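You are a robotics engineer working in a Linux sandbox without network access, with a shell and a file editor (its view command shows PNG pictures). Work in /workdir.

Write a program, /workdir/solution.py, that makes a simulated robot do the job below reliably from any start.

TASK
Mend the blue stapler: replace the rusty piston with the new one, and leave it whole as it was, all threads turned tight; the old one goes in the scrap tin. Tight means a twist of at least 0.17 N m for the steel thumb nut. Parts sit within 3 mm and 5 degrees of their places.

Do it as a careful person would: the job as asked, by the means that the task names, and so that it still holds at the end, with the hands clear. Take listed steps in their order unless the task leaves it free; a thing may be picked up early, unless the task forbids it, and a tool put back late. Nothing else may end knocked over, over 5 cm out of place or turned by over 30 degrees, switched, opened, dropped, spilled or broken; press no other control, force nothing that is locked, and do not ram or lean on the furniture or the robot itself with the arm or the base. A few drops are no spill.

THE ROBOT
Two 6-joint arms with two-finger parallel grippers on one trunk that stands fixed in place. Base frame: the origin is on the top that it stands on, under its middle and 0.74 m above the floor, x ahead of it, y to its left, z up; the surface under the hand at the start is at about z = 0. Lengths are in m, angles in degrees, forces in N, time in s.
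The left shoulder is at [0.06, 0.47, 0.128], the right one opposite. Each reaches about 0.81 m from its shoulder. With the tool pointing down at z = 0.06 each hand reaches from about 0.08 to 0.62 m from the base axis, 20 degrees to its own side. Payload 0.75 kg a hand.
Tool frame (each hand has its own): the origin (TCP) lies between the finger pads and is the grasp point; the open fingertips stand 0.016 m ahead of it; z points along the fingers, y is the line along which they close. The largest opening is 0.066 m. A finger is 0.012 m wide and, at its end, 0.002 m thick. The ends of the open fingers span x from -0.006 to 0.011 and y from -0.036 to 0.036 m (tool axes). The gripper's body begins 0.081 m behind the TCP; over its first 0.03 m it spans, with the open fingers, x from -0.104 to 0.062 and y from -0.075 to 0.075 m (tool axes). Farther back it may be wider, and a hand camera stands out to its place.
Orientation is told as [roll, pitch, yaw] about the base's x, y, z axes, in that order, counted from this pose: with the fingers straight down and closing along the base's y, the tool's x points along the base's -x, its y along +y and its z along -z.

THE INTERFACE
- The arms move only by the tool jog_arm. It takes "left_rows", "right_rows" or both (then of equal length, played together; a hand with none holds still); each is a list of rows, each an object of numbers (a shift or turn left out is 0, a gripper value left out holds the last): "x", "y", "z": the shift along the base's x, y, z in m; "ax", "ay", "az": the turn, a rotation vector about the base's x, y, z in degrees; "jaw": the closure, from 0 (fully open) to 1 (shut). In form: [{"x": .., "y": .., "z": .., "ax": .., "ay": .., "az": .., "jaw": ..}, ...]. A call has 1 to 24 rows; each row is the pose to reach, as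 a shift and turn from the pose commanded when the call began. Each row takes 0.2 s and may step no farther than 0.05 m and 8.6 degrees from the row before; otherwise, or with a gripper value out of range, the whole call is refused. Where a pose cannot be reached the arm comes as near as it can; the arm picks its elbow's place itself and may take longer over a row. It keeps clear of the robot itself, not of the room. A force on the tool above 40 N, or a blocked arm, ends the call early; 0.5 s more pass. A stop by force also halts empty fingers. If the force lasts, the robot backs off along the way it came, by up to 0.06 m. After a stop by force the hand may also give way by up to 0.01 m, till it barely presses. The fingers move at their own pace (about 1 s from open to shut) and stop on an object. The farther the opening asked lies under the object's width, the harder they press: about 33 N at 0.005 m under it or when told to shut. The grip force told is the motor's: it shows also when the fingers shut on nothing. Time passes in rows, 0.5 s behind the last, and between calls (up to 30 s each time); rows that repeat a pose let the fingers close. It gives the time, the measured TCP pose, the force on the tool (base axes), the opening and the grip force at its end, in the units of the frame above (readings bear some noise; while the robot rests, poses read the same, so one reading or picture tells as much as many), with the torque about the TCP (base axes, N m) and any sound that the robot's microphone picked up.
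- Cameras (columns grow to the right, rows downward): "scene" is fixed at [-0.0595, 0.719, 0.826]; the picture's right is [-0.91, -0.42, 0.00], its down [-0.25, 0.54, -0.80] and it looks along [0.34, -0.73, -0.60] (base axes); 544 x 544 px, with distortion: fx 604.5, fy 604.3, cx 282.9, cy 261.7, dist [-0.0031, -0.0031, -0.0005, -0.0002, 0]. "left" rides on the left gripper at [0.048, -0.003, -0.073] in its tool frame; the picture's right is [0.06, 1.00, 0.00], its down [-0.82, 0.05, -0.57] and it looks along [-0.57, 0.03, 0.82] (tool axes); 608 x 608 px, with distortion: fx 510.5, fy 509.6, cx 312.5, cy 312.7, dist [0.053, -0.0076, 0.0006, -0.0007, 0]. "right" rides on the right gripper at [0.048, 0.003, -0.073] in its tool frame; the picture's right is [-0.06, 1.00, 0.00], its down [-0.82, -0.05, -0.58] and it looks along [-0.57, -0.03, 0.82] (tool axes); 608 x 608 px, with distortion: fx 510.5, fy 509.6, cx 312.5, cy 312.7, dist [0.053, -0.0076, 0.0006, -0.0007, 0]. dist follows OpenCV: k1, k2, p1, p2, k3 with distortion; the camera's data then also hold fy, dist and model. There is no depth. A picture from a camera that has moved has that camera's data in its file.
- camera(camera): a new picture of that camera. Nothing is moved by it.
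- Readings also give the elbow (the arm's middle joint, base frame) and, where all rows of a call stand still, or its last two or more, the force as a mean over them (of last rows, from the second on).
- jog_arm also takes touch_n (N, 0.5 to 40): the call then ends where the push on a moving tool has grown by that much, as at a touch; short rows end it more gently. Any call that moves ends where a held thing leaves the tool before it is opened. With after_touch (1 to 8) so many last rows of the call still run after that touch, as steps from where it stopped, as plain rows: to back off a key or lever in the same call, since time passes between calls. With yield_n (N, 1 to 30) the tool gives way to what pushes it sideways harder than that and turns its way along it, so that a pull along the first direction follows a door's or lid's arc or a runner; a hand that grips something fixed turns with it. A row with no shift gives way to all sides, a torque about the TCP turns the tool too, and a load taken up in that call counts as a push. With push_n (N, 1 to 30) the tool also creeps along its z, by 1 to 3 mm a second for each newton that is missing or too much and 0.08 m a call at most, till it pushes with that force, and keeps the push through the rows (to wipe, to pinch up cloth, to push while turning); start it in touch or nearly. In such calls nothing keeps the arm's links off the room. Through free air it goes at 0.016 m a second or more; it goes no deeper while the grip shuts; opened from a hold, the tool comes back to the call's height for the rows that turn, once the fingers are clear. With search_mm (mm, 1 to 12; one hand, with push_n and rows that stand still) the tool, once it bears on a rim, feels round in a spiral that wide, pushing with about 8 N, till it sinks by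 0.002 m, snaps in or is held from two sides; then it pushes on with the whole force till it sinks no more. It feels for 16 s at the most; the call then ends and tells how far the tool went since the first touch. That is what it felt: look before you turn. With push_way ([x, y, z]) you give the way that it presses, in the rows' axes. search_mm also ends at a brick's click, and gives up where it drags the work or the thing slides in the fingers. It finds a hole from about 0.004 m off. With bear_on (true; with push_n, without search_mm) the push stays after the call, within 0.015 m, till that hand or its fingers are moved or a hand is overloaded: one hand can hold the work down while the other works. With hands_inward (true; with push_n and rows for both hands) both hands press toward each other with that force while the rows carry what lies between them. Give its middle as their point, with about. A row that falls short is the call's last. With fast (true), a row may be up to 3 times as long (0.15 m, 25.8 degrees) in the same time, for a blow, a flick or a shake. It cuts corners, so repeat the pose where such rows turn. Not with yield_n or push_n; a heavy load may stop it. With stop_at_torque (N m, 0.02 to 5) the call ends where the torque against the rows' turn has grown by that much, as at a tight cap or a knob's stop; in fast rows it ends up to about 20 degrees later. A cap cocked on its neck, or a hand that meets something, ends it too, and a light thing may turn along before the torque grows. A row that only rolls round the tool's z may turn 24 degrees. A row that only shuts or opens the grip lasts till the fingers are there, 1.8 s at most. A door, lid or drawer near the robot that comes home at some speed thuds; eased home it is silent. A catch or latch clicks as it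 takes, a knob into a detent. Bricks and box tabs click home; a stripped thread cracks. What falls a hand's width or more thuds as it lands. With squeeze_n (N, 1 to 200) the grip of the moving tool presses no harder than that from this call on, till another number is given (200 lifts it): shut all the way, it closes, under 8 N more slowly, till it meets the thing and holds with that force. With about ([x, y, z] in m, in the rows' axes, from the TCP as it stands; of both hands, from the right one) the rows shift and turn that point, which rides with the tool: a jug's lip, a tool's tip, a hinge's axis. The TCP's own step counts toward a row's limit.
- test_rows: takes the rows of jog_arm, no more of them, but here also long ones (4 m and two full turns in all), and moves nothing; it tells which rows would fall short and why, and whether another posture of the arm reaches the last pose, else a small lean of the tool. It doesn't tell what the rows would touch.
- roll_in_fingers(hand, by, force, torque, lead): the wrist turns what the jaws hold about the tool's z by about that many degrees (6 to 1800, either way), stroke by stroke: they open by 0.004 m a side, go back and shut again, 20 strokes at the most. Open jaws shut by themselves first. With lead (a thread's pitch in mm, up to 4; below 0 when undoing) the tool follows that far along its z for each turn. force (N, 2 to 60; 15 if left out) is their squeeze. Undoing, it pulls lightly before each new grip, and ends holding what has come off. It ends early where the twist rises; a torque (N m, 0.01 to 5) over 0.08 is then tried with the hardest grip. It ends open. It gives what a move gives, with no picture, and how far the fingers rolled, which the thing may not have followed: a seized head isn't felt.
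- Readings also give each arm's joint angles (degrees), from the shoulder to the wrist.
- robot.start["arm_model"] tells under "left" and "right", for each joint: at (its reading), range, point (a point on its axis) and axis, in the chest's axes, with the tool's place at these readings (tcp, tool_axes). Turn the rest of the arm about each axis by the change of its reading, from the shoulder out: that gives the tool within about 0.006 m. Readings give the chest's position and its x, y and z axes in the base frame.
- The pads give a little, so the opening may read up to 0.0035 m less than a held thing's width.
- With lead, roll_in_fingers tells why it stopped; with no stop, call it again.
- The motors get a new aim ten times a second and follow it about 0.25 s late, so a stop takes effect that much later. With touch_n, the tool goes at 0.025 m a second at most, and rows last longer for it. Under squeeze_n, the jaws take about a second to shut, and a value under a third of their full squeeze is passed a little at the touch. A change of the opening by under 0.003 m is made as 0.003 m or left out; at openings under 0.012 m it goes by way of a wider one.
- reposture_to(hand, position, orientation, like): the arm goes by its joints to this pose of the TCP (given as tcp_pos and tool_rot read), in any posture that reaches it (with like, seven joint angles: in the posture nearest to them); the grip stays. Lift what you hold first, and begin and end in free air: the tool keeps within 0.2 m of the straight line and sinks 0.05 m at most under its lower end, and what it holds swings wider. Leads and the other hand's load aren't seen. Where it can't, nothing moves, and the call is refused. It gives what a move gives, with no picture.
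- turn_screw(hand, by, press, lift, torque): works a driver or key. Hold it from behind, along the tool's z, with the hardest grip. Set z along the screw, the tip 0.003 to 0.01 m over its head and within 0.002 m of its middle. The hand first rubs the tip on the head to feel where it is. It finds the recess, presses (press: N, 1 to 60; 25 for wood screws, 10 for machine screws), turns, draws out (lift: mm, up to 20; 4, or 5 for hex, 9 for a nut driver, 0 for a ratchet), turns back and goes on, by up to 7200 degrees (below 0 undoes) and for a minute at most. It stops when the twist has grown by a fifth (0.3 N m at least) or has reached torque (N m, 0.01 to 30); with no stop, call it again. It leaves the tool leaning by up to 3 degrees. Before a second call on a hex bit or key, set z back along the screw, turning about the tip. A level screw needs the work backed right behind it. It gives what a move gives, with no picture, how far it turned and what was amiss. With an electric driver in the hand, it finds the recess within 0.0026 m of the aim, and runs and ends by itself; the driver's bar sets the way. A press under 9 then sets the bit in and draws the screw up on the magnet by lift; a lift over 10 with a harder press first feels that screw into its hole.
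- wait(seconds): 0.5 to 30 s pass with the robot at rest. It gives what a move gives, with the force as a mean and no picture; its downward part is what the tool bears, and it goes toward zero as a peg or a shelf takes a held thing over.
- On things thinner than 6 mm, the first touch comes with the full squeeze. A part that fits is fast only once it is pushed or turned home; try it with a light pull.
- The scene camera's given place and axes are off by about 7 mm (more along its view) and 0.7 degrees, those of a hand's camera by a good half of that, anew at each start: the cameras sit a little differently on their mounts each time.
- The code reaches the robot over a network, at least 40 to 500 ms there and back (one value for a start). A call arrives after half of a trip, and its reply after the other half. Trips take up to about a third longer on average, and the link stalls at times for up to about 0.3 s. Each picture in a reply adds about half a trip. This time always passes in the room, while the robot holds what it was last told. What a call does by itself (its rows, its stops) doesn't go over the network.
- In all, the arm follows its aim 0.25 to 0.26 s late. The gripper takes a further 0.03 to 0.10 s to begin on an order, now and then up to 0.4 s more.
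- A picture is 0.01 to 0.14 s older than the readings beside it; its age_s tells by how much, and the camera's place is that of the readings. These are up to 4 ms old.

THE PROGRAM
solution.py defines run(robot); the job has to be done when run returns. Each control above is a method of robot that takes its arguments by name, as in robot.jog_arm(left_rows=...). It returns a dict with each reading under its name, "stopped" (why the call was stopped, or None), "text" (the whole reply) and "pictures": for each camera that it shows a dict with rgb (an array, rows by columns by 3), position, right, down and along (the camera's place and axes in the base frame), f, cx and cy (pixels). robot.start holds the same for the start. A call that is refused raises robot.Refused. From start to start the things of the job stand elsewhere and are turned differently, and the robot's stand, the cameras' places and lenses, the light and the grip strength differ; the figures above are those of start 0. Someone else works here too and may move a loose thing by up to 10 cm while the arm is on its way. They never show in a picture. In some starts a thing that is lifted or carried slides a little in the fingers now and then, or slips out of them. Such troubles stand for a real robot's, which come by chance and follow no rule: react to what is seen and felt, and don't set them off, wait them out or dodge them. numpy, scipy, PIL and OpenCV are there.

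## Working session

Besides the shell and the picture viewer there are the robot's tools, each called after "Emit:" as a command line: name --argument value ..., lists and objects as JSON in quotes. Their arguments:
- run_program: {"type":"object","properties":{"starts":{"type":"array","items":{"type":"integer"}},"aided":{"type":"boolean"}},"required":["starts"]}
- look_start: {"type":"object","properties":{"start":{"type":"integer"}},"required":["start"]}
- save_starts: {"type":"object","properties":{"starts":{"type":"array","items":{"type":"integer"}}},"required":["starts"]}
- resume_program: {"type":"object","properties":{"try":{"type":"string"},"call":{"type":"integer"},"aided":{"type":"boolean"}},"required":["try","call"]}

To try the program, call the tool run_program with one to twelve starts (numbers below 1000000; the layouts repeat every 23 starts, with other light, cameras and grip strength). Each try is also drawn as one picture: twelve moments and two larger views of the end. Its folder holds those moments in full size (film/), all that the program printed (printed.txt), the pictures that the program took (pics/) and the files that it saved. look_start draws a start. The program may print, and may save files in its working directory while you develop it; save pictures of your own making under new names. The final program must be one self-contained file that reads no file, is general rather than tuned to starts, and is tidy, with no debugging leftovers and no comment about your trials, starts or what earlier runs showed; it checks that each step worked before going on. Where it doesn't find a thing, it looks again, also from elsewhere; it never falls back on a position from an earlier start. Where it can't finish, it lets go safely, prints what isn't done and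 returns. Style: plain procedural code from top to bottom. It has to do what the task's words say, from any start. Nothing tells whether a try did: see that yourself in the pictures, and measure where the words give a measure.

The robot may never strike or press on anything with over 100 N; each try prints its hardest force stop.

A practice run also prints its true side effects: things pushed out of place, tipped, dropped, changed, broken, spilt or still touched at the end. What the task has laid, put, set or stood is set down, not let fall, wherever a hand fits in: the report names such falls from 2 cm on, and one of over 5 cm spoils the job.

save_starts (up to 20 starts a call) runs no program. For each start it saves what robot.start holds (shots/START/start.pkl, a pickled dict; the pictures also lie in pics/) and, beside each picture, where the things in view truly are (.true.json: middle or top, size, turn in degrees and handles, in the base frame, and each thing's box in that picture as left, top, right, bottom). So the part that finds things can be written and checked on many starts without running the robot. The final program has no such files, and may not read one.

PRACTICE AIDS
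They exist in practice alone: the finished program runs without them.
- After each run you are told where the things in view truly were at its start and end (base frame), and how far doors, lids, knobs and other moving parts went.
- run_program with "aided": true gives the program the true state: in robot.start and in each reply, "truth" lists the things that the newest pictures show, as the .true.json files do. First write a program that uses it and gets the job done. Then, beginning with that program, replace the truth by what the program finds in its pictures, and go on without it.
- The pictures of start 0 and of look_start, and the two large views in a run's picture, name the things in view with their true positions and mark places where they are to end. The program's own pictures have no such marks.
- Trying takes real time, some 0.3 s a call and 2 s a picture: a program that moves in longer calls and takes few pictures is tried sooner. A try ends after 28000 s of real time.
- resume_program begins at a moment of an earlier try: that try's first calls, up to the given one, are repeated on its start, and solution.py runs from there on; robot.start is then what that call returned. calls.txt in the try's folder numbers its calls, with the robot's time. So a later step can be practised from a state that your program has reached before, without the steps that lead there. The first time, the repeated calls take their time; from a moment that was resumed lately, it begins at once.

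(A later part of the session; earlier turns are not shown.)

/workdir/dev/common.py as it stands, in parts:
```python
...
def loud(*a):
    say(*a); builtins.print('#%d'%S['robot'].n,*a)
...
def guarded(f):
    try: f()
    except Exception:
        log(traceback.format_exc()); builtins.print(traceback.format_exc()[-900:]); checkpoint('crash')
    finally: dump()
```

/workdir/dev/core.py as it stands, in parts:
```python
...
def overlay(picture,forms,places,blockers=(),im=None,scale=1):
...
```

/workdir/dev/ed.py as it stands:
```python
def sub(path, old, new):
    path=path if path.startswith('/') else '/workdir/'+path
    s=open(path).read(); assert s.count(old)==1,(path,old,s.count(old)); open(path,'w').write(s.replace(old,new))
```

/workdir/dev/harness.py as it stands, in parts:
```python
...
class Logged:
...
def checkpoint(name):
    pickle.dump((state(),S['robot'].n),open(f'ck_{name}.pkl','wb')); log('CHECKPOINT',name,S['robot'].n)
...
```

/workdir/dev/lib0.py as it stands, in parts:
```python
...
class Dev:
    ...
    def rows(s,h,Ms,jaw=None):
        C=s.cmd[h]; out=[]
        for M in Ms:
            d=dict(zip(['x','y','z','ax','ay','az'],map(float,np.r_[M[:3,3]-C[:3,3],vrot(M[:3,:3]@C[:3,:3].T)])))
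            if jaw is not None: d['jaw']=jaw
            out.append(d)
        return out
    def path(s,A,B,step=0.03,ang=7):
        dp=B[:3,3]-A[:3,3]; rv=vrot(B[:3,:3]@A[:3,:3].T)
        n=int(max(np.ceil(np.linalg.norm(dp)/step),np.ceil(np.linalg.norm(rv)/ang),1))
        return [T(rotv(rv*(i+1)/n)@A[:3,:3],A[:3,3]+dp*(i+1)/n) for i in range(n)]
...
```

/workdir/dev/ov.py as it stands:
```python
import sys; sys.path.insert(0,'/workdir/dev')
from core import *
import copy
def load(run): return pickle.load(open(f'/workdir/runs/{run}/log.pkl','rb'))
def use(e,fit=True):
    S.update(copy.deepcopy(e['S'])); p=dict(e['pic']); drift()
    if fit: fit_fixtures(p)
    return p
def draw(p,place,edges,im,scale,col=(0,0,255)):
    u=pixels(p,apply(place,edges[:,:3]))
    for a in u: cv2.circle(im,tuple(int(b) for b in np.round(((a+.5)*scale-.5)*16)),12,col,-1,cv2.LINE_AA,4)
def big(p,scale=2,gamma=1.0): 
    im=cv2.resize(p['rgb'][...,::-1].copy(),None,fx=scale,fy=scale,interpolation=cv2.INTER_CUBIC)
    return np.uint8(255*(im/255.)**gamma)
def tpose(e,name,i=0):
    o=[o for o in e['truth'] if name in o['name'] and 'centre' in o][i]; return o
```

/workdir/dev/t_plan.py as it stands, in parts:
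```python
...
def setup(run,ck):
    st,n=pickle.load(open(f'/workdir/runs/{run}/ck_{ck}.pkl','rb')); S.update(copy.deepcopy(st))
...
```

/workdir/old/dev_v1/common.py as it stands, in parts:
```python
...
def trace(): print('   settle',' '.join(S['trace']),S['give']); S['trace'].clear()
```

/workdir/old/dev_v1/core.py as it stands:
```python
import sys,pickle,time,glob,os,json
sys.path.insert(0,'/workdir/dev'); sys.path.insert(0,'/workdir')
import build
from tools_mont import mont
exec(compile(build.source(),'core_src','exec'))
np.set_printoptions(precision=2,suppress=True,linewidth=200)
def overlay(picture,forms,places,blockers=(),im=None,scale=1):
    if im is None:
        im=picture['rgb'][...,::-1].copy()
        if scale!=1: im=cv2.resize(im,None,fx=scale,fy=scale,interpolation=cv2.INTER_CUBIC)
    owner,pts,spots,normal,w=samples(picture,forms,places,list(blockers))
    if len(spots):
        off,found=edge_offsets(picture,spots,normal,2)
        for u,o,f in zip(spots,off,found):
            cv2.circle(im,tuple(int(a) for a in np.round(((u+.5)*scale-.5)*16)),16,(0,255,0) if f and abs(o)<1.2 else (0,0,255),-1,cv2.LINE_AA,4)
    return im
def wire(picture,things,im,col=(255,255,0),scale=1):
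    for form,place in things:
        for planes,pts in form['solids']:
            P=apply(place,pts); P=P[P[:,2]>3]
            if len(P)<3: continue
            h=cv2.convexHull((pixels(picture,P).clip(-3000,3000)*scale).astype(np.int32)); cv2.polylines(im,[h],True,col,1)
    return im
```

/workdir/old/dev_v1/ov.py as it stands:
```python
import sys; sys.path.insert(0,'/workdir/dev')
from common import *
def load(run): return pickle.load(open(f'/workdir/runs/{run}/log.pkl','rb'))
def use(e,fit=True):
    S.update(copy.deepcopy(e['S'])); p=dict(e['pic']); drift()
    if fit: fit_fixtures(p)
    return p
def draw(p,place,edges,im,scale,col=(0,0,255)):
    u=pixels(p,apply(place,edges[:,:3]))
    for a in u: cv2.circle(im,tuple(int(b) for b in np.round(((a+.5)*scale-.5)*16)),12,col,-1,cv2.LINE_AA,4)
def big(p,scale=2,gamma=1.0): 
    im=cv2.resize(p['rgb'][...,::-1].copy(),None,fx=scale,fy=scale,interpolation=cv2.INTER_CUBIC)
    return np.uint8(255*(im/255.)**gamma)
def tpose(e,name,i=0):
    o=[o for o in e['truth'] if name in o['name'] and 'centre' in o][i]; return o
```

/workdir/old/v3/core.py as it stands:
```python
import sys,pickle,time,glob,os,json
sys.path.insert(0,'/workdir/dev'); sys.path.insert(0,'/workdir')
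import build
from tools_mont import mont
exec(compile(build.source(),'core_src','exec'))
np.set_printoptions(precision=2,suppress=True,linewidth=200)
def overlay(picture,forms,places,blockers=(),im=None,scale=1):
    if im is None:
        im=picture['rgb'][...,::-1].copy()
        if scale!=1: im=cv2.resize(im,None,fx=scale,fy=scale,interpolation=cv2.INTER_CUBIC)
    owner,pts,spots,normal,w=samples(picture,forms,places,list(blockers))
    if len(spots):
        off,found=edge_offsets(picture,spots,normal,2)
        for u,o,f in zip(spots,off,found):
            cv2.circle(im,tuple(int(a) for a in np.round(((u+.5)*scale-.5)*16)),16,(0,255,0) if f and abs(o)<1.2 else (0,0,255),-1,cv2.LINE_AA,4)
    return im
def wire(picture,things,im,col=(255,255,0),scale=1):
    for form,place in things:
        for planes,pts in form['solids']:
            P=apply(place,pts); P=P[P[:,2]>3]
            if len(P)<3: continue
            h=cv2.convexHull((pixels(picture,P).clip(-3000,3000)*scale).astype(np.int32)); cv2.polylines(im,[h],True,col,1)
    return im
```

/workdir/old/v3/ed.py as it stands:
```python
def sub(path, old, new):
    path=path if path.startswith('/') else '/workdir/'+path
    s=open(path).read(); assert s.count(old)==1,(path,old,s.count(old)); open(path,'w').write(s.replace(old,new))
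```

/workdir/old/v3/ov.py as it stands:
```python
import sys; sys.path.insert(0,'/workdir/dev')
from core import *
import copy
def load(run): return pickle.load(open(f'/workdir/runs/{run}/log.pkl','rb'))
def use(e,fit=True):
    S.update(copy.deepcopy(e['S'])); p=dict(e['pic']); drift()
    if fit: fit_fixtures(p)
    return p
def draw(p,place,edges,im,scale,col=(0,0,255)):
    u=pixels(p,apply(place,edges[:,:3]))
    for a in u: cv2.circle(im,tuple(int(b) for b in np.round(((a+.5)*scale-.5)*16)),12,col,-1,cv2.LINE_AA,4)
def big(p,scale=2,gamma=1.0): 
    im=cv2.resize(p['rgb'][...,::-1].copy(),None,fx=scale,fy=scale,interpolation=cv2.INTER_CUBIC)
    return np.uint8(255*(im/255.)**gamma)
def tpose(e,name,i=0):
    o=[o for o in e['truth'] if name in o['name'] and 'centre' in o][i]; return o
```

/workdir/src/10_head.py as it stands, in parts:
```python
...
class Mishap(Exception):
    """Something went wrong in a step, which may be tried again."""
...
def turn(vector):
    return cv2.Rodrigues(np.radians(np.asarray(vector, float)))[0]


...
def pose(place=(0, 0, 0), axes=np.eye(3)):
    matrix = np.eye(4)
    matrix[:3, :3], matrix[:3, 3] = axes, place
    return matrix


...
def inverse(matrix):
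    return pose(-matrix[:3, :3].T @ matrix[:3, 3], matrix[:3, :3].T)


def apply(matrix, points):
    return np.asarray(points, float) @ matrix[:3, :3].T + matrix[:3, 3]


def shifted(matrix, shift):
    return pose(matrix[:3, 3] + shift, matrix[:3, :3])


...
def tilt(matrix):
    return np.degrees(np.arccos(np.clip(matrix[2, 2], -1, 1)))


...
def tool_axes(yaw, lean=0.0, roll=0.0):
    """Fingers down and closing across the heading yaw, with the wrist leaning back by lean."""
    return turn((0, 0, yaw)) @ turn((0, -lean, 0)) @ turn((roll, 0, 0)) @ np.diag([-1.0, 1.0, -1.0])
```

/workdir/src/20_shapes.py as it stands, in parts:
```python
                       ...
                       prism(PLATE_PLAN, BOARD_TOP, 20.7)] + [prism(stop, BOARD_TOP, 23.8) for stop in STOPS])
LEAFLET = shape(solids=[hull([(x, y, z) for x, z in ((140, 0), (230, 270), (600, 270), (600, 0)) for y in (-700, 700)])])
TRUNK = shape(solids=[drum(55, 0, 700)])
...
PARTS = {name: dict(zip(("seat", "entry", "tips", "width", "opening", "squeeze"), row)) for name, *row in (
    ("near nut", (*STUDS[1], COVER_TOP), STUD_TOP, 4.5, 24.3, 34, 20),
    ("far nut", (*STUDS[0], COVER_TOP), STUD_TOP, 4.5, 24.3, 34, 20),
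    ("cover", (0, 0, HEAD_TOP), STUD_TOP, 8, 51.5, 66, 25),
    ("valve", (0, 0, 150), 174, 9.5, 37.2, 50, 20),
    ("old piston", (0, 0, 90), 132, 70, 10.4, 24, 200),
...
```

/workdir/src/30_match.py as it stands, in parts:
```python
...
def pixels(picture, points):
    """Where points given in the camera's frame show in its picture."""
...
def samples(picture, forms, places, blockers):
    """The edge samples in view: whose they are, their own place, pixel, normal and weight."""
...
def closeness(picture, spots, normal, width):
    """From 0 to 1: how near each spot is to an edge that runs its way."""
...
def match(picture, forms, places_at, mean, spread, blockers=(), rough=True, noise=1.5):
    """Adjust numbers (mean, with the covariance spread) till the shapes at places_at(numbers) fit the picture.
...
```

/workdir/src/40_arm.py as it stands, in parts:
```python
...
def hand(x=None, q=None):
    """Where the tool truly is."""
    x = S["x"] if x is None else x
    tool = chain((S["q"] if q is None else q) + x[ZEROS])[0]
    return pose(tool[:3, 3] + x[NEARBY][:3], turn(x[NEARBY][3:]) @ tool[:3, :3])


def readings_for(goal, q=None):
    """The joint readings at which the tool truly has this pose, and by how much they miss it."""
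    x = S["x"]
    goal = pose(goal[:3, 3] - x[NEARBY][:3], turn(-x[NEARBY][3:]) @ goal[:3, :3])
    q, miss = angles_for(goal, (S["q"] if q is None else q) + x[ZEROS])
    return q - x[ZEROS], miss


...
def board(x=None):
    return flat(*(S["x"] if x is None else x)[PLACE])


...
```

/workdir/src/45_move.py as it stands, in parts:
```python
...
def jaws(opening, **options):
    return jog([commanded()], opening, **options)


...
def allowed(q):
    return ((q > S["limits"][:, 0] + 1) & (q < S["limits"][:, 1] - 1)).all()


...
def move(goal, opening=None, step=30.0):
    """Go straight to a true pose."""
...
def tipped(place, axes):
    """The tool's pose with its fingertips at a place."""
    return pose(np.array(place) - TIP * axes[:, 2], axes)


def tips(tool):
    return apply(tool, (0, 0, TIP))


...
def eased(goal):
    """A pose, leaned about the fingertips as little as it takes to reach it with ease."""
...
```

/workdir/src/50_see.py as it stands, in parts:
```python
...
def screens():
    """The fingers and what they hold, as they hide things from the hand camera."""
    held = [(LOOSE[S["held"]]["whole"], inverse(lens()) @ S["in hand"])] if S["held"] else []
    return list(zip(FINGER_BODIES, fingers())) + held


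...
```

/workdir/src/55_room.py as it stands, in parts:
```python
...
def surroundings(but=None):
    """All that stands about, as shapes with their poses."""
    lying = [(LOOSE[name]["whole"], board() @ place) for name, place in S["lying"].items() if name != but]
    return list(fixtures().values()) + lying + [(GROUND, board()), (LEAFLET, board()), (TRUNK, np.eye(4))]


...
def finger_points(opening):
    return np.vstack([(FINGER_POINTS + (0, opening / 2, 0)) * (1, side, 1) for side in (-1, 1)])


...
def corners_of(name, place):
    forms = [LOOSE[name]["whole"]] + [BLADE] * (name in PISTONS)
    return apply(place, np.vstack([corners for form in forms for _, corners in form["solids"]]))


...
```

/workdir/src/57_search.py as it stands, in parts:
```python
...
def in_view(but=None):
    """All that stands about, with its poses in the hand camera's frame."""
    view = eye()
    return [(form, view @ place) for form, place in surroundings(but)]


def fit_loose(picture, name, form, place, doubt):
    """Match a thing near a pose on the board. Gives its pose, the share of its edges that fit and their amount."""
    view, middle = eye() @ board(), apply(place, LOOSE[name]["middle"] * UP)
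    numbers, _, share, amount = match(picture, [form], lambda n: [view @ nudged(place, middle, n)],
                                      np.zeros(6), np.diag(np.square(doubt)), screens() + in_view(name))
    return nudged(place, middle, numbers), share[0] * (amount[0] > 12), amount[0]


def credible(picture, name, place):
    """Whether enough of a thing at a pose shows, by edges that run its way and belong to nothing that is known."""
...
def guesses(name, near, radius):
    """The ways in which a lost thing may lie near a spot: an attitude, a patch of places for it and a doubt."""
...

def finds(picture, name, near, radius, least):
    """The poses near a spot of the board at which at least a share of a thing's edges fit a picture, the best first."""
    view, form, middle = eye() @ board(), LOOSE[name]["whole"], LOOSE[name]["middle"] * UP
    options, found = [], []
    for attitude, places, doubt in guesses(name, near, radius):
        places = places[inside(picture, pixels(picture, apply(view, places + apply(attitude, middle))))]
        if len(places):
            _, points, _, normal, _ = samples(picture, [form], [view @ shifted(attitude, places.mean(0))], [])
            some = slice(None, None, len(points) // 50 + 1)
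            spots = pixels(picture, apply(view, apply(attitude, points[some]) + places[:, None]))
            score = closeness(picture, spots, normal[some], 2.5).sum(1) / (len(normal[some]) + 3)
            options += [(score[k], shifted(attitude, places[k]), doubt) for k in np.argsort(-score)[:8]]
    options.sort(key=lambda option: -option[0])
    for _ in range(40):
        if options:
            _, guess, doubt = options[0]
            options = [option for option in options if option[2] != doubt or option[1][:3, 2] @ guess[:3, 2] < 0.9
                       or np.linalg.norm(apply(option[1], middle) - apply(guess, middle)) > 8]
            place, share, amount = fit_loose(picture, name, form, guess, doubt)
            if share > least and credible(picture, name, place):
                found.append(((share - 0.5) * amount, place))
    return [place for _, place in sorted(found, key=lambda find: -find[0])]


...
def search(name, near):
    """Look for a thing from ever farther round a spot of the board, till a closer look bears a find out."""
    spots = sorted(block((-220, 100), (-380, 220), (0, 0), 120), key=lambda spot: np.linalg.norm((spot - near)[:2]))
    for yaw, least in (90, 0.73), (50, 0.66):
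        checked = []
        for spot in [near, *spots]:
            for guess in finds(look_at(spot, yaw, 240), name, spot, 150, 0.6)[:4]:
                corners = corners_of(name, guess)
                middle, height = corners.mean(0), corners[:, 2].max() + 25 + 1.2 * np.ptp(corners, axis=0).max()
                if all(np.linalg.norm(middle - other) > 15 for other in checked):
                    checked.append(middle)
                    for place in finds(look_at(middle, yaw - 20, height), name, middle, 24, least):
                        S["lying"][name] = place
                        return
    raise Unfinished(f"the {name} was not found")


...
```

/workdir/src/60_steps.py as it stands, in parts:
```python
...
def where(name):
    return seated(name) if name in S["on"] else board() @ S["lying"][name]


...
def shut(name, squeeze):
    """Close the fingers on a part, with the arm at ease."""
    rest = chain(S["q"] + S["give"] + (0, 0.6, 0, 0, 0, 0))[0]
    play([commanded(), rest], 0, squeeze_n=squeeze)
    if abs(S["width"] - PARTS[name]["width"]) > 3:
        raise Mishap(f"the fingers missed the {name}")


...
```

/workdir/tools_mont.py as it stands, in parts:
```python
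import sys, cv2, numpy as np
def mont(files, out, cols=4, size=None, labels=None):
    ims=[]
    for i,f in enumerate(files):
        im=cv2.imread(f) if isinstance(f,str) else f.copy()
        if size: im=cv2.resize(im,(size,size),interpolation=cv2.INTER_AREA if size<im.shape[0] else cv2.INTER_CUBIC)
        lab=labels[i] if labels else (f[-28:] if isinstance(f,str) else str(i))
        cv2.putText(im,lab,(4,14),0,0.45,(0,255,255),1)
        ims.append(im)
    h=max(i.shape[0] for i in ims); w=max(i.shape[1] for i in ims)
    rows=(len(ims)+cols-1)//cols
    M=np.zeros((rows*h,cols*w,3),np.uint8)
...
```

```bash
cd /workdir; cat > tmp/c.py <<'E'
import sys; sys.path.insert(0,'/workdir/dev')
from ov import *
import core
L={e['n']:e for e in load('033_start101')}
ims=[]
for n in (718,855):
    p=use(L[n]); name='far nut'; near=np.array([-94,-37,19.])
    place=pose((-93.6,-36.8,26),turn((180,0,0)))
    pl,sh,am=fit_loose(p,name,NUT,place,RESTING); print(n,pl[:3,3].round(1),sh,am,credible(p,name,pl),S['seen'], apply(inverse(board()),tips(hand())))
    for g in guesses(name,near,24): pass
    print(len(finds(p,name,near,24,0.5)))
    im=overlay(p,[NUT],[eye()@board()@pl],screens()+in_view(name),scale=2); c=pixels(p,apply(eye()@board(),near)).astype(int)*2
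    ims.append(cv2.resize(im,None,fx=.5,fy=.5,interpolation=cv2.INTER_AREA)); ims.append(im[max(c[1]-304,0):c[1]+304,max(c[0]-304,0):c[0]+304])
mont(ims,'tmp/a.png',2)
E
python3 tmp/c.py
```

```text
718 [-94.  -36.7  25.9] 0.6778947632638058 116.42083043127198 True ['board', 'stapler'] [-104.25  -66.09   87.34]
2
855 [-93.6 -36.8  25.9] 0.7181714588161345 115.90713160066016 True ['board', 'stapler'] [-121.84  -47.8    90.45]
1
```

View /workdir/tmp/a.png

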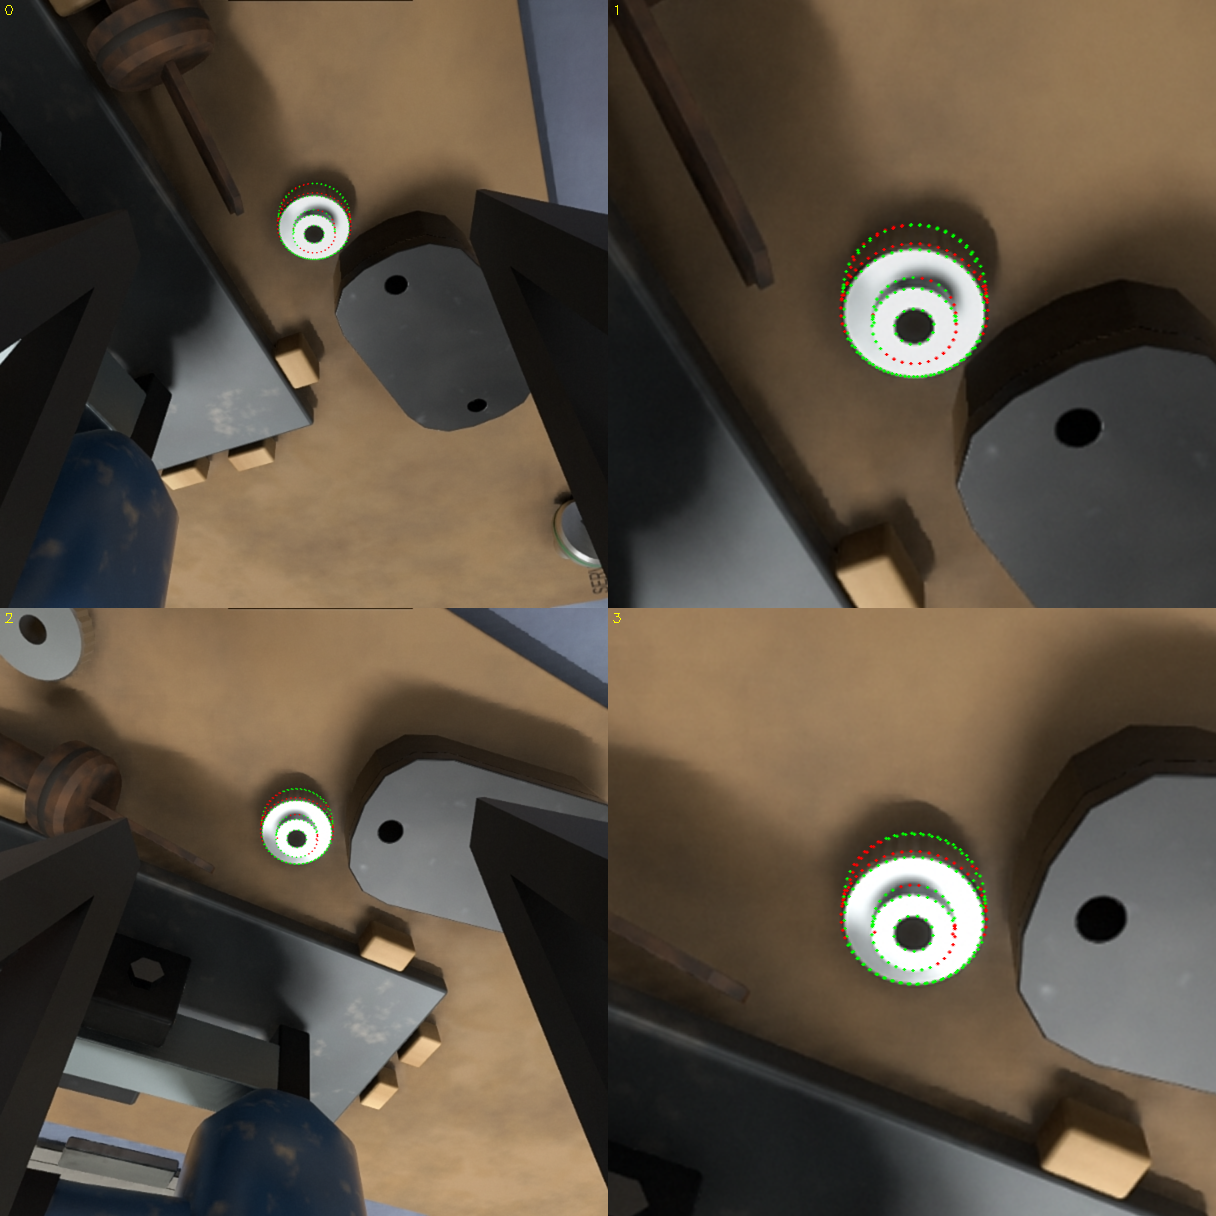

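```bash
cd /workdir; cat > tmp/c.py <<'E'
import sys,re; sys.path.insert(0,'/workdir/dev')
from ov import *
import core
L={e['n']:e for e in load('033_start101')}
for l in open('runs/033_start101/trace.txt'):
    m=re.match(r'#(\d+) t\d+ +finds (.*?) \[(.*?)\] 24 ',l)
    if m:
        n,name,near=int(m[1]),m[2],np.array(m[3].split(),float)
        p=use(L[n]); out=[]
        for pl in finds(p,name,near,24,0.5)[:3]:
            _,sh,am=fit_loose(p,name,LOOSE[name]['whole'],pl,(.3,.3,.3,.3,.3,.3))
            own=[LOOSE[name]['whole']],[eye()@board()@pl]
            _,_,spots,normal,weight=samples(p,*own,screens()+in_view(name))
            out.append('sh %.2f/%d near %.2f d %.1f tilt %.0f'%(sh,am,weight@closeness(p,spots,normal,1.5)/weight.sum(),np.linalg.norm(corners_of(name,pl).mean(0)-near),tilt(pl)))
        print(n,name,near,' | '.join(out),flush=True)
E
python3 tmp/c.py
```

```text
718 far nut [-94. -37.  19.] sh 0.68/116 near 0.62 d 0.3 tilt 180 | sh 0.68/116 near 0.62 d 0.3 tilt 180
729 far nut [ -80. -105.   24.] 
742 far nut [-12.  43. 200.] sh 0.52/36 near 0.46 d 168.4 tilt 90
752 far nut [-160.  248.   25.] 
757 far nut [-159.  176.   25.] 
771 far nut [ -79. -126.   24.] 
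782 far nut [ 24. -72.  63.] 
790 far nut [ -22. -120.   62.] 
795 far nut [ -56. -264.   49.] 
800 far nut [ -59. -241.   29.] 
805 far nut [ -58. -262.   29.] 
819 far nut [-151.  194.   25.] 
839 far nut [ -54. -285.   28.] 
855 far nut [-94. -37.  19.] sh 0.71/115 near 0.67 d 0.5 tilt 180
863 valve [ -76. -127.   31.] 
874 valve [-116. -178.   20.] sh 0.96/75 near 0.84 d 0.5 tilt 0
882 old piston [ -77. -111.   27.] sh 0.89/48 near 0.64 d 0.5 tilt 108 | sh 0.69/47 near 0.49 d 16.5 tilt 108
914 new piston [-84. -87.  32.] 
925 new piston [-144. -402.   15.] 
930 new piston [ -65. -233.   31.] 
944 new piston [-133. -269.   51.] 
955 new piston [-154.  181.   27.] sh 0.76/29 near 0.47 d 0.4 tilt 108 | sh 0.74/29 near 0.48 d 3.9 tilt 108 | sh 0.70/29 near 0.46 d 4.3 tilt 108
```

```bash
cd /workdir; python3 - <<'E'
import pickle,glob
for run,ns in (('025_start13',range(438,444)),('026_start107',range(308,314))):
    C=pickle.load(open(f'runs/{run}/calls.pkl','rb'))
    for c in C:
        if c['n'] in ns:
            r=c['r']; rows=c['kw'].get('right_rows',[])
            print(run,c['n'],c['name'],len(rows),{k:round(v,3) for k,v in rows[-1].items()} if rows else '',r.get('clock'),r.get('right_tcp_pos'),r.get('right_width'),r.get('stopped'),[l for l in r['text'].split('\n') if 'sound' in l.lower() or 'heard' in l.lower()])
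E
sed -n 200,222p runs/032_start116/calls.txt | tr '\n' ';'; echo; sed -n 505,525p runs/032_start116/calls.txt | tr '\n' ';'
python3 tools_mont.py tmp/a.png 4 400 runs/032_start116/pics/{232,245,248,251,561,568,572,577,580,584,590,595}_right.png
```

```text
025_start13 438 jog_arm 2 {'x': -0.001, 'y': 0.0, 'z': 0.002, 'ax': 0.217, 'ay': 0.006, 'az': 0.141, 'jaw': 1.0} 608.5 [0.2527, -0.1451, 0.0325] 0.024 None []
025_start13 439 jog_arm 7 {'x': 0.002, 'y': 0.002, 'z': 0.03, 'ax': 1.24, 'ay': -1.008, 'az': -0.125} 610.5 [0.2518, -0.147, 0.0521] 0.024 None []
025_start13 440 wait 0  611.5 [0.252, -0.1467, 0.0526] 0.024 None []
025_start13 441 camera 0  None None None None []
025_start13 442 jog_arm 8 {'x': -0.003, 'y': -0.008, 'z': 0.185, 'ax': -0.3, 'ay': -0.075, 'az': -1.181} 613.6 [0.2513, -0.148, 0.1617] 0.0 stopped in row 5 (right hand): the held thing left the tool; the commanded pose is now the measured one []
026_start107 308 jog_arm 2 {'x': -0.0, 'y': 0.001, 'z': 0.003, 'ax': 0.294, 'ay': -0.037, 'az': 0.03, 'jaw': 1.0} 527.6 [0.198, -0.0056, 0.0369] 0.0518 None []
026_start107 309 jog_arm 7 {'x': 0.001, 'y': 0.002, 'z': 0.035, 'ax': 1.53, 'ay': -0.483, 'az': 0.015} 529.9 [0.1974, -0.0073, 0.0486] 0.0518 None []
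026_start107 310 wait 0  531.3 [0.1974, -0.0068, 0.0495] 0.0518 None []
026_start107 311 camera 0  None None None None []
026_start107 312 jog_arm 7 {'x': -0.002, 'y': -0.005, 'z': 0.165, 'ax': -2.824, 'ay': 0.831, 'az': 0.173} 534.5 [0.1978, -0.0048, 0.2056] 0.0106 stopped in row 6 (right hand): the held thing left the tool; the commanded pose is now the measured one []
026_start107 313 jog_arm 1 {'x': 0.0, 'y': 0.0, 'z': 0.0, 'ax': 0.0, 'ay': 0.0, 'az': 0.0, 'jaw': 0.0} 536.4 [0.1979, -0.0048, 0.2055] 0.066 None []
200 313.2 s jog_arm;201 314.2 s jog_arm;202 315.2 s jog_arm;203 316.6 s jog_arm;204 318.8 s jog_arm;205 319.6 s reposture_to;206 320.8 s jog_arm;207 322.3 s jog_arm;208 323.4 s wait;209 323.5 s camera;210 324.8 s jog_arm;211 325.9 s wait;212 326.0 s camera;213 327.9 s jog_arm;214 329.0 s wait;215 329.0 s camera;216 330.4 s jog_arm;217 331.4 s jog_arm;218 333.1 s jog_arm;219 335.6 s jog_arm;220 336.7 s wait;221 336.8 s camera;222 338.2 s jog_arm;
505 727.6 s jog_arm;506 728.6 s jog_arm;507 730.0 s jog_arm;508 732.0 s jog_arm;509 733.1 s wait;510 733.2 s camera;511 736.3 s jog_arm;512 737.1 s reposture_to;513 738.3 s jog_arm;514 740.0 s jog_arm;515 741.1 s wait;516 741.1 s camera;517 750.8 s jog_arm;518 752.8 s jog_arm;519 753.9 s wait;520 754.0 s camera;521 760.6 s jog_arm;522 762.6 s jog_arm;523 764.8 s jog_arm;524 765.9 s wait;525 766.0 s camera;
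```

View /workdir/tmp/a.png

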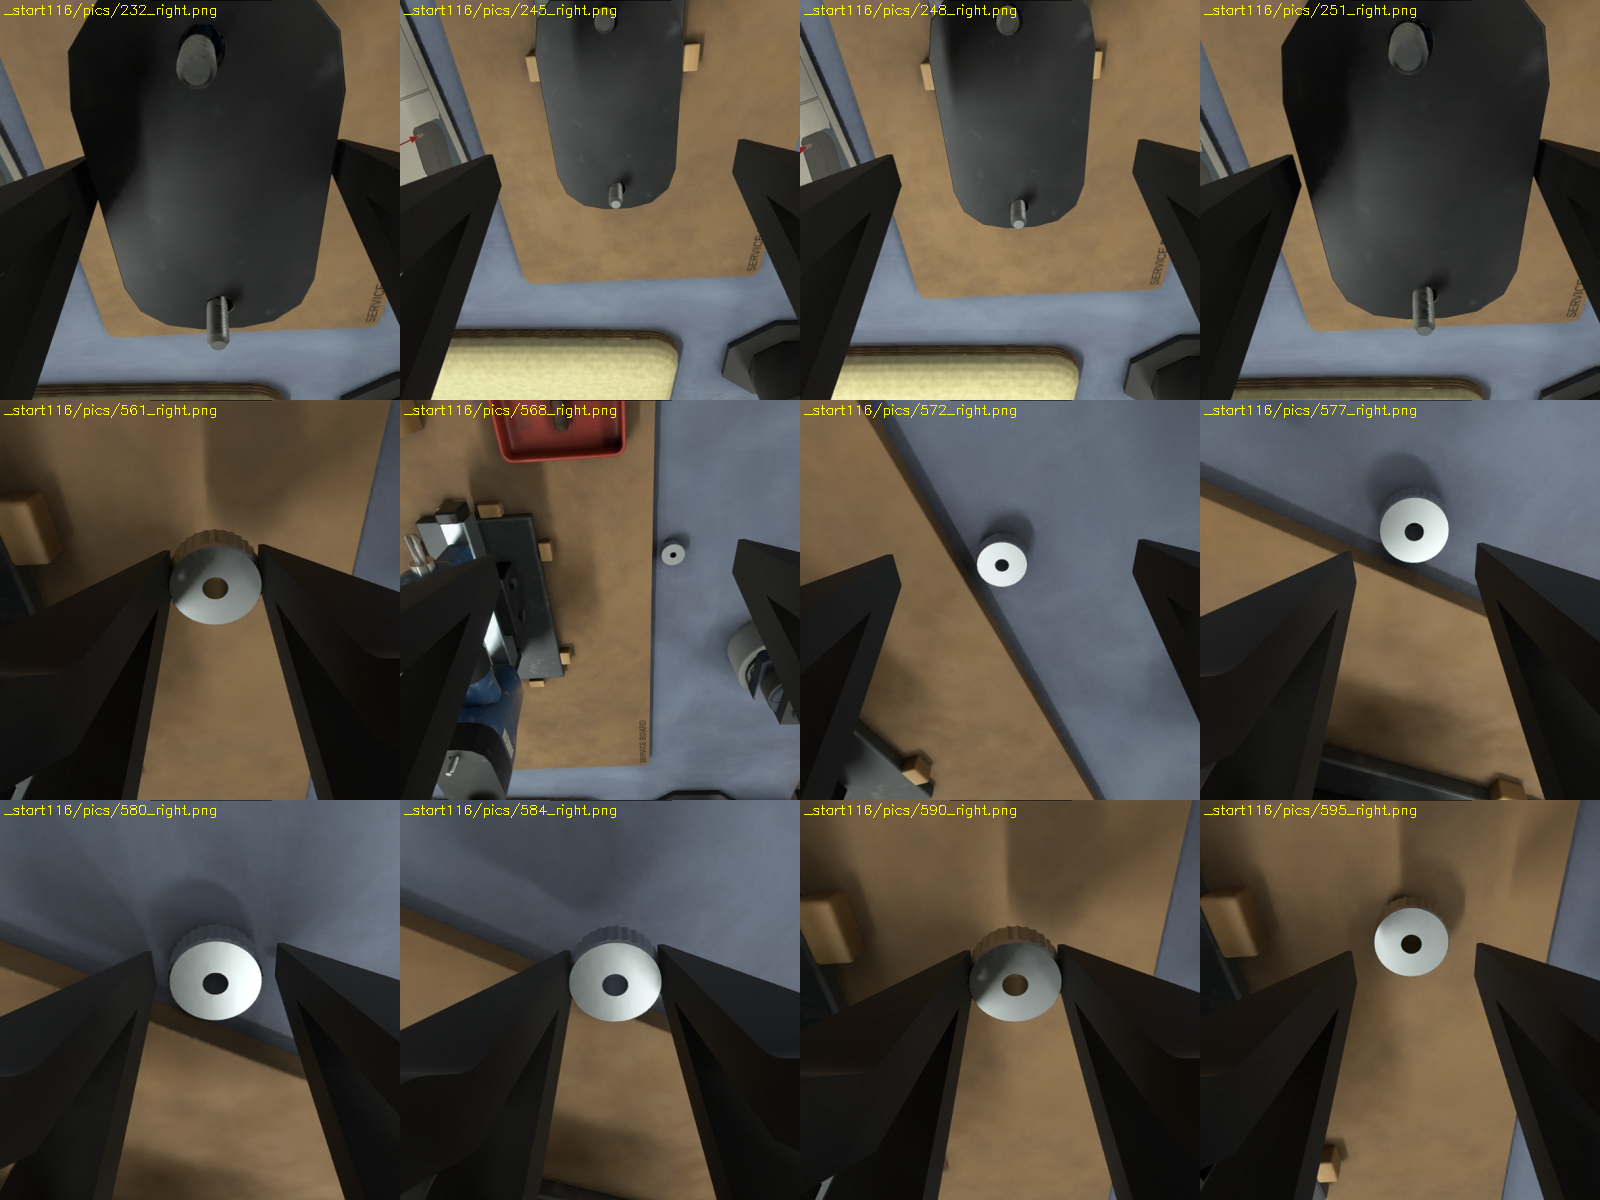

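```bash
cd /workdir; cat > tmp/e.py <<'E'
import sys; sys.path.insert(0,'dev')
from ed import sub
sub('src/57_search.py','''def finds(picture, name, near, radius, least):
    """The poses near a spot of the board at which at least a share of a thing's edges fit a picture, the best first."""''','''def finds(picture, name, near, radius):
    """The poses near a spot of the board at which a thing's edges fit a picture, the best first."""''')
sub('src/57_search.py','if share > least and credible','if share > 0.6 and credible')
sub('src/57_search.py','for yaw, least in (90, 0.73), (50, 0.66):','for yaw in 90, 50:')
sub('src/57_search.py','name, spot, 150, 0.6)[:4]','name, spot, 150)[:4]')
sub('src/57_search.py','name, middle, 24, least):','name, middle, 24):')
E
python3 tmp/e.py; cat tmp/m0.txt | tail -4; cat > tmp/c.py <<'E'
import sys; sys.path.insert(0,'/workdir/dev')
from t_plan import *
name='near nut'; setup('026_start101','s1'); S['lying'].pop(name,None)
things=surroundings(name)
for spot in [(85,-80),(100,-120),(70,-40),(100,-40),(85,0),(110,0),(85,60),(100,120),(110,-200)]:
  res=[]
  for yaw in range(-180,180,10):
    for lean in range(-40,45,5):
      for rl in (-20,-10,0,10,20):
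        tool=tipped(apply(board(),(*spot,21)),board()[:3,:3]@tool_axes(yaw,lean,rl))@pose((-3,0,4.5))
        tool=shifted(tool,max(13.5-apply(tool,finger_points(34))[:,2].min(),0)*UP)
        b=min(gap(apply(shifted(tool,sh),BODY_POINTS),things) for sh in [r*UP-b*tool[:3,2] for b in (0,) for r in (0,60)])
        if b>0:
            q,miss=readings_for(tool,READY)
            if miss<0.1 and allowed(q): res.append((min(b-5,q[2]-28,120-q[4],160-abs(q[5])),b,yaw,lean,rl,*q[1:]))
  print(spot,len(res))
  for rl in (0,10,20):
    r=sorted([r for r in res if abs(r[4])==rl])[-1:]
    print('    ',np.round(r).astype(int).tolist(),flush=True)
E
timeout 570 python3 tmp/c.py
```

```text
 -160    0    .    0    1    1    1    .    .    1    1  NG0    .
 -200    0    .    0    1  NG0  NG0    1  NG0    1    1    1    .
 -240    0    .    .    0    0  NG0    .    .    .    1    1    .
159.22433805465698
(85, -80) 22
     [[0, 5, -180, 10, 0, 39, 68, 11, 80, -134]]
     [[0, 5, -180, 10, -10, 35, 77, 19, 70, -140]]
     [[-2, 3, 170, 15, -20, 31, 86, 32, 62, -140]]
(100, -120) 1
     []
     []
     [[-4, 1, 130, 15, -20, 21, 103, 29, 40, -106]]
(70, -40) 10
     []
     [[1, 6, -160, 15, -10, 45, 58, 19, 87, -152]]
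     [[0, 5, -170, 15, -20, 39, 71, 30, 74, -151]]
(100, -40) 0
     []
     []
     []
(85, 0) 0
     []
     []
     []
(110, 0) 0
     []
     []
     []
(85, 60) 0
     []
     []
     []
(100, 120) 63
     [[1, 6, 70, 25, 0, 56, 40, 11, 61, -13]]
     [[5, 10, 30, 20, 10, 59, 33, 4, 66, 30]]
     [[1, 8, 170, -5, -20, 60, 29, 8, 70, -111]]
(110, -200) 59
     [[0, 8, -160, -10, 0, 18, 105, 1, 48, -160]]
     [[0, 5, 10, 15, -10, 20, 103, -17, 52, 48]]
     [[2, 7, 170, -5, -20, 16, 111, 25, 40, -154]]
```

```bash
cd /workdir; python3 - <<'E'
import sys; sys.path.insert(0,'dev')
from ed import sub
sub('src/20_shapes.py','((140, 0), (230, 270), (600, 270), (600, 0))','((158, 0), (250, 270), (600, 270), (600, 0))')
E
cat >> dev/common.py <<'E'
def sabotage(plan):
    """plan: {(name,'off'|'on'): rise}; lets the part go once at that rise."""
    real=core.lift
    def lift(name):
        key=(name,'off' if name in S['on'] else 'on')
        if key not in plan: return real(name)
        rise=plan.pop(key); part=PARTS[name]
        core.shut(name,part['squeeze']); S['in hand']=inverse(hand())@core.where(name)
        S['on']=[o for o in S['on'] if o!=name]; S['lying'].pop(name,None)
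        core.move(shifted(hand(),rise*UP),step=6)
        jaws(part['width']+6); core.move(eased(shifted(hand(),25*UP))); jaws(0); loud('SABOTAGE',key,rise); checkpoint('sab%d'%S['robot'].n)
        raise Mishap('dropped on purpose')
    core.lift=lift
def start_number():
    import os; return int(os.getcwd().split('start')[-1])
E
cat > solution.py <<'E'
import sys; sys.path.insert(0,'/workdir/dev')
from common import *
PLANS={117:{('valve','off'):35,('old piston','off'):50,('new piston','on'):50,('cover','on'):45},
       118:{('cover','off'):48,('old piston','off'):30,('new piston','on'):30,('valve','on'):45,('far nut','on'):50},
       119:{('near nut','off'):28,('old piston','off'):75,('near nut','on'):50},
       120:{('far nut','off'):28,('valve','off'):50,('new piston','on'):70}}
def run(robot):
    sabotage(PLANS[start_number()])
    guarded(lambda: core.run(Logged(robot)))
E
```

```text
(no output)
```

Emit:
run_program --starts '[117,118,119,120]' --aided true

```text
start 117: the program ran to its end; ended at 933 s after 615 calls; force stops 0; side effects: none; picture: runs/034_start117/film.png
truly, at the start (base frame, m): new piston middle [0.36, -0.289, 0.062], turned -90.0 degrees; stapler head cover middle [0.32, -0.03, 0.169], turned -90.0 degrees; steel thumb nut middle [0.32, 0.004, 0.188], turned -90.0 degrees; steel thumb nut middle [0.32, -0.064, 0.188], turned -90.0 degrees; scrap tin top [0.225, -0.315, 0.016], turned -90.0 degrees; scrap tin middle [0.225, -0.315, 0.025], turned -90.0 degrees; clamped air stapler middle [0.32, -0.099, 0.103], turned -90.0 degrees; seat foam middle [0.48, 0.6, 0.032]; service board middle [0.3, -0.08, 0.031], turned -90.0 degrees; bare seat pad middle [0.48, 0.6, 0.008], turned -94.0 degrees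; stapler leaflet middle [0.589, -0.113, 0.133], turned -89.0 degrees
truly, at the end (base frame, m): stapler head cover middle [0.32, -0.03, 0.169], turned -90.0 degrees; steel thumb nut middle [0.319, 0.003, 0.188], turned 47.0 degrees; steel thumb nut middle [0.319, -0.065, 0.188], turned 25.0 degrees; rusty piston middle [0.225, -0.305, 0.034], turned 67.0 degrees; scrap tin top [0.225, -0.315, 0.016], turned -90.0 degrees; scrap tin middle [0.225, -0.315, 0.025], turned -90.0 degrees; clamped air stapler middle [0.319, -0.1, 0.103], turned -90.0 degrees; seat foam middle [0.48, 0.6, 0.032]; service board middle [0.3, -0.08, 0.031], turned -90.0 degrees; bare seat pad middle [0.48, 0.6, 0.008], turned -94.0 degrees; stapler leaflet middle [0.589, -0.113, 0.133], turned -89.0 degrees
#206 SABOTAGE ('valve', 'off') 35
#206 Mishap: dropped on purpose.
#244 SABOTAGE ('old piston', 'off') 50
#244 Mishap: dropped on purpose.
#294 SABOTAGE ('new piston', 'on') 50
#294 Mishap: dropped on purpose.
#369 SABOTAGE ('cover', 'on') 45
#369 Mishap: dropped on purpose.
#615 The stapler is mended.

start 118: the program ran to its end; ended at 1119 s after 701 calls; force stops 0; side effects: none; picture: runs/034_start118/film.png
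truly, at the start (base frame, m): new piston middle [0.36, -0.289, 0.062], turned -90.0 degrees; stapler head cover middle [0.32, -0.03, 0.169], turned -90.0 degrees; steel thumb nut middle [0.32, 0.004, 0.188], turned -90.0 degrees; steel thumb nut middle [0.32, -0.064, 0.188], turned -90.0 degrees; scrap tin top [0.225, -0.315, 0.016], turned -90.0 degrees; clamped air stapler middle [0.32, -0.099, 0.103], turned -90.0 degrees; scrap tin middle [0.225, -0.315, 0.025], turned -90.0 degrees; seat foam middle [0.48, 0.6, 0.032]; service board middle [0.3, -0.08, 0.031], turned -90.0 degrees; bare seat pad middle [0.48, 0.6, 0.008], turned -94.0 degrees; stapler leaflet middle [0.617, -0.099, 0.133], turned -94.0 degrees
truly, at the end (base frame, m): stapler head cover middle [0.319, -0.032, 0.169], turned -89.0 degrees; steel thumb nut middle [0.319, 0.003, 0.188], turned 20.0 degrees; steel thumb nut middle [0.319, -0.065, 0.188], turned -17.0 degrees; rusty piston middle [0.226, -0.304, 0.034], turned 115.0 degrees; scrap tin top [0.225, -0.315, 0.016], turned -90.0 degrees; clamped air stapler middle [0.319, -0.1, 0.103], turned -90.0 degrees; scrap tin middle [0.225, -0.315, 0.025], turned -90.0 degrees; seat foam middle [0.48, 0.6, 0.032]; bare seat pad middle [0.48, 0.6, 0.008], turned -94.0 degrees; service board middle [0.3, -0.08, 0.031], turned -90.0 degrees; stapler leaflet middle [0.617, -0.099, 0.133], turned -94.0 degrees; staple strip middle [0.525, -0.465, 0.005], turned -105.0 degrees
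#194 SABOTAGE ('cover', 'off') 48
#194 Mishap: dropped on purpose.
#259 SABOTAGE ('old piston', 'off') 30
#259 Mishap: dropped on purpose.
#310 SABOTAGE ('new piston', 'on') 30
#310 Mishap: dropped on purpose.
#362 SABOTAGE ('valve', 'on') 45
#362 Mishap: dropped on purpose.
#455 SABOTAGE ('far nut', 'on') 50
#455 Mishap: dropped on purpose.
#701 The stapler is mended.

start 119: the program ran to its end; ended at 979 s after 655 calls; force stops 0; side effects: none; picture: runs/034_start119/film.png
truly, at the start (base frame, m): new piston middle [0.36, -0.289, 0.062], turned -90.0 degrees; stapler head cover middle [0.32, -0.03, 0.169], turned -90.0 degrees; steel thumb nut middle [0.32, 0.004, 0.188], turned -90.0 degrees; steel thumb nut middle [0.32, -0.064, 0.188], turned -90.0 degrees; scrap tin top [0.225, -0.315, 0.016], turned -90.0 degrees; clamped air stapler middle [0.32, -0.099, 0.103], turned -90.0 degrees; scrap tin middle [0.225, -0.315, 0.025], turned -90.0 degrees; seat foam middle [0.48, 0.6, 0.032]; service board middle [0.3, -0.08, 0.031], turned -90.0 degrees; bare seat pad middle [0.48, 0.6, 0.008], turned -94.0 degrees; stapler leaflet middle [0.593, -0.089, 0.133], turned -92.0 degrees; staple strip middle [0.584, -0.352, 0.009], turned -95.0 degrees; staple box middle [0.581, -0.378, 0.014], turned -97.0 degrees; staple strip middle [0.585, -0.379, 0.009], turned -98.0 degrees; staple strip middle [0.538, -0.457, 0.005], turned -85.0 degrees
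truly, at the end (base frame, m): stapler head cover middle [0.32, -0.03, 0.169], turned -90.0 degrees; steel thumb nut middle [0.319, 0.004, 0.188], turned 19.0 degrees; steel thumb nut middle [0.32, -0.064, 0.188], turned -165.0 degrees; rusty piston middle [0.226, -0.306, 0.034], turned 64.0 degrees; scrap tin top [0.225, -0.315, 0.016], turned -90.0 degrees; scrap tin middle [0.225, -0.315, 0.025], turned -90.0 degrees; clamped air stapler middle [0.32, -0.099, 0.103], turned -90.0 degrees; seat foam middle [0.48, 0.6, 0.032]; service board middle [0.3, -0.08, 0.031], turned -90.0 degrees; bare seat pad middle [0.48, 0.6, 0.008], turned -94.0 degrees; stapler leaflet middle [0.593, -0.089, 0.133], turned -92.0 degrees; staple strip middle [0.584, -0.352, 0.009], turned -95.0 degrees
#91 SABOTAGE ('near nut', 'off') 28
#91 Mishap: dropped on purpose.
#303 SABOTAGE ('old piston', 'off') 75
#303 Mishap: dropped on purpose.
#549 SABOTAGE ('near nut', 'on') 50
#549 Mishap: dropped on purpose.
#655 The stapler is mended.

start 120: the program ran to its end; ended at 1065 s after 667 calls; force stops 0; side effects: none; picture: runs/034_start120/film.png
truly, at the start (base frame, m): new piston middle [0.36, -0.289, 0.062], turned -90.0 degrees; stapler head cover middle [0.32, -0.03, 0.169], turned -90.0 degrees; steel thumb nut middle [0.32, 0.004, 0.188], turned -90.0 degrees; steel thumb nut middle [0.32, -0.064, 0.188], turned -90.0 degrees; scrap tin top [0.225, -0.315, 0.016], turned -90.0 degrees; scrap tin middle [0.225, -0.315, 0.025], turned -90.0 degrees; clamped air stapler middle [0.32, -0.099, 0.103], turned -90.0 degrees; seat foam middle [0.48, 0.6, 0.032]; service board middle [0.3, -0.08, 0.031], turned -90.0 degrees; bare seat pad middle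 [0.48, 0.6, 0.008], turned -94.0 degrees; staple strip middle [0.548, -0.342, 0.009], turned -85.0 degrees; staple strip middle [0.553, -0.368, 0.009], turned -88.0 degrees; staple box middle [0.549, -0.368, 0.014], turned -87.0 degrees; staple strip middle [0.558, -0.394, 0.009], turned -84.0 degrees; stapler leaflet middle [0.588, -0.083, 0.133], turned -93.0 degrees
truly, at the end (base frame, m): stapler head cover middle [0.32, -0.029, 0.169], turned -90.0 degrees; steel thumb nut middle [0.32, 0.004, 0.188], turned 163.0 degrees; steel thumb nut middle [0.32, -0.064, 0.188], turned 41.0 degrees; rusty piston middle [0.225, -0.302, 0.034], turned 67.0 degrees; scrap tin top [0.225, -0.315, 0.016], turned -90.0 degrees; scrap tin middle [0.225, -0.315, 0.025], turned -90.0 degrees; clamped air stapler middle [0.32, -0.099, 0.103], turned -90.0 degrees; seat foam middle [0.48, 0.6, 0.032]; service board middle [0.3, -0.08, 0.031], turned -90.0 degrees; bare seat pad middle [0.48, 0.6, 0.008], turned -94.0 degrees; staple strip middle [0.548, -0.342, 0.009], turned -85.0 degrees; staple strip middle [0.553, -0.368, 0.009], turned -88.0 degrees; staple box middle [0.549, -0.368, 0.014], turned -87.0 degrees; staple strip middle [0.558, -0.394, 0.009], turned -84.0 degrees; stapler leaflet middle [0.588, -0.083, 0.133], turned -93.0 degrees
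#163 SABOTAGE ('far nut', 'off') 28
#163 Mishap: dropped on purpose.
#240 SABOTAGE ('valve', 'off') 50
#240 Mishap: dropped on purpose.
#317 SABOTAGE ('new piston', 'on') 70
#317 Mishap: dropped on purpose.
#667 The stapler is mended.
```

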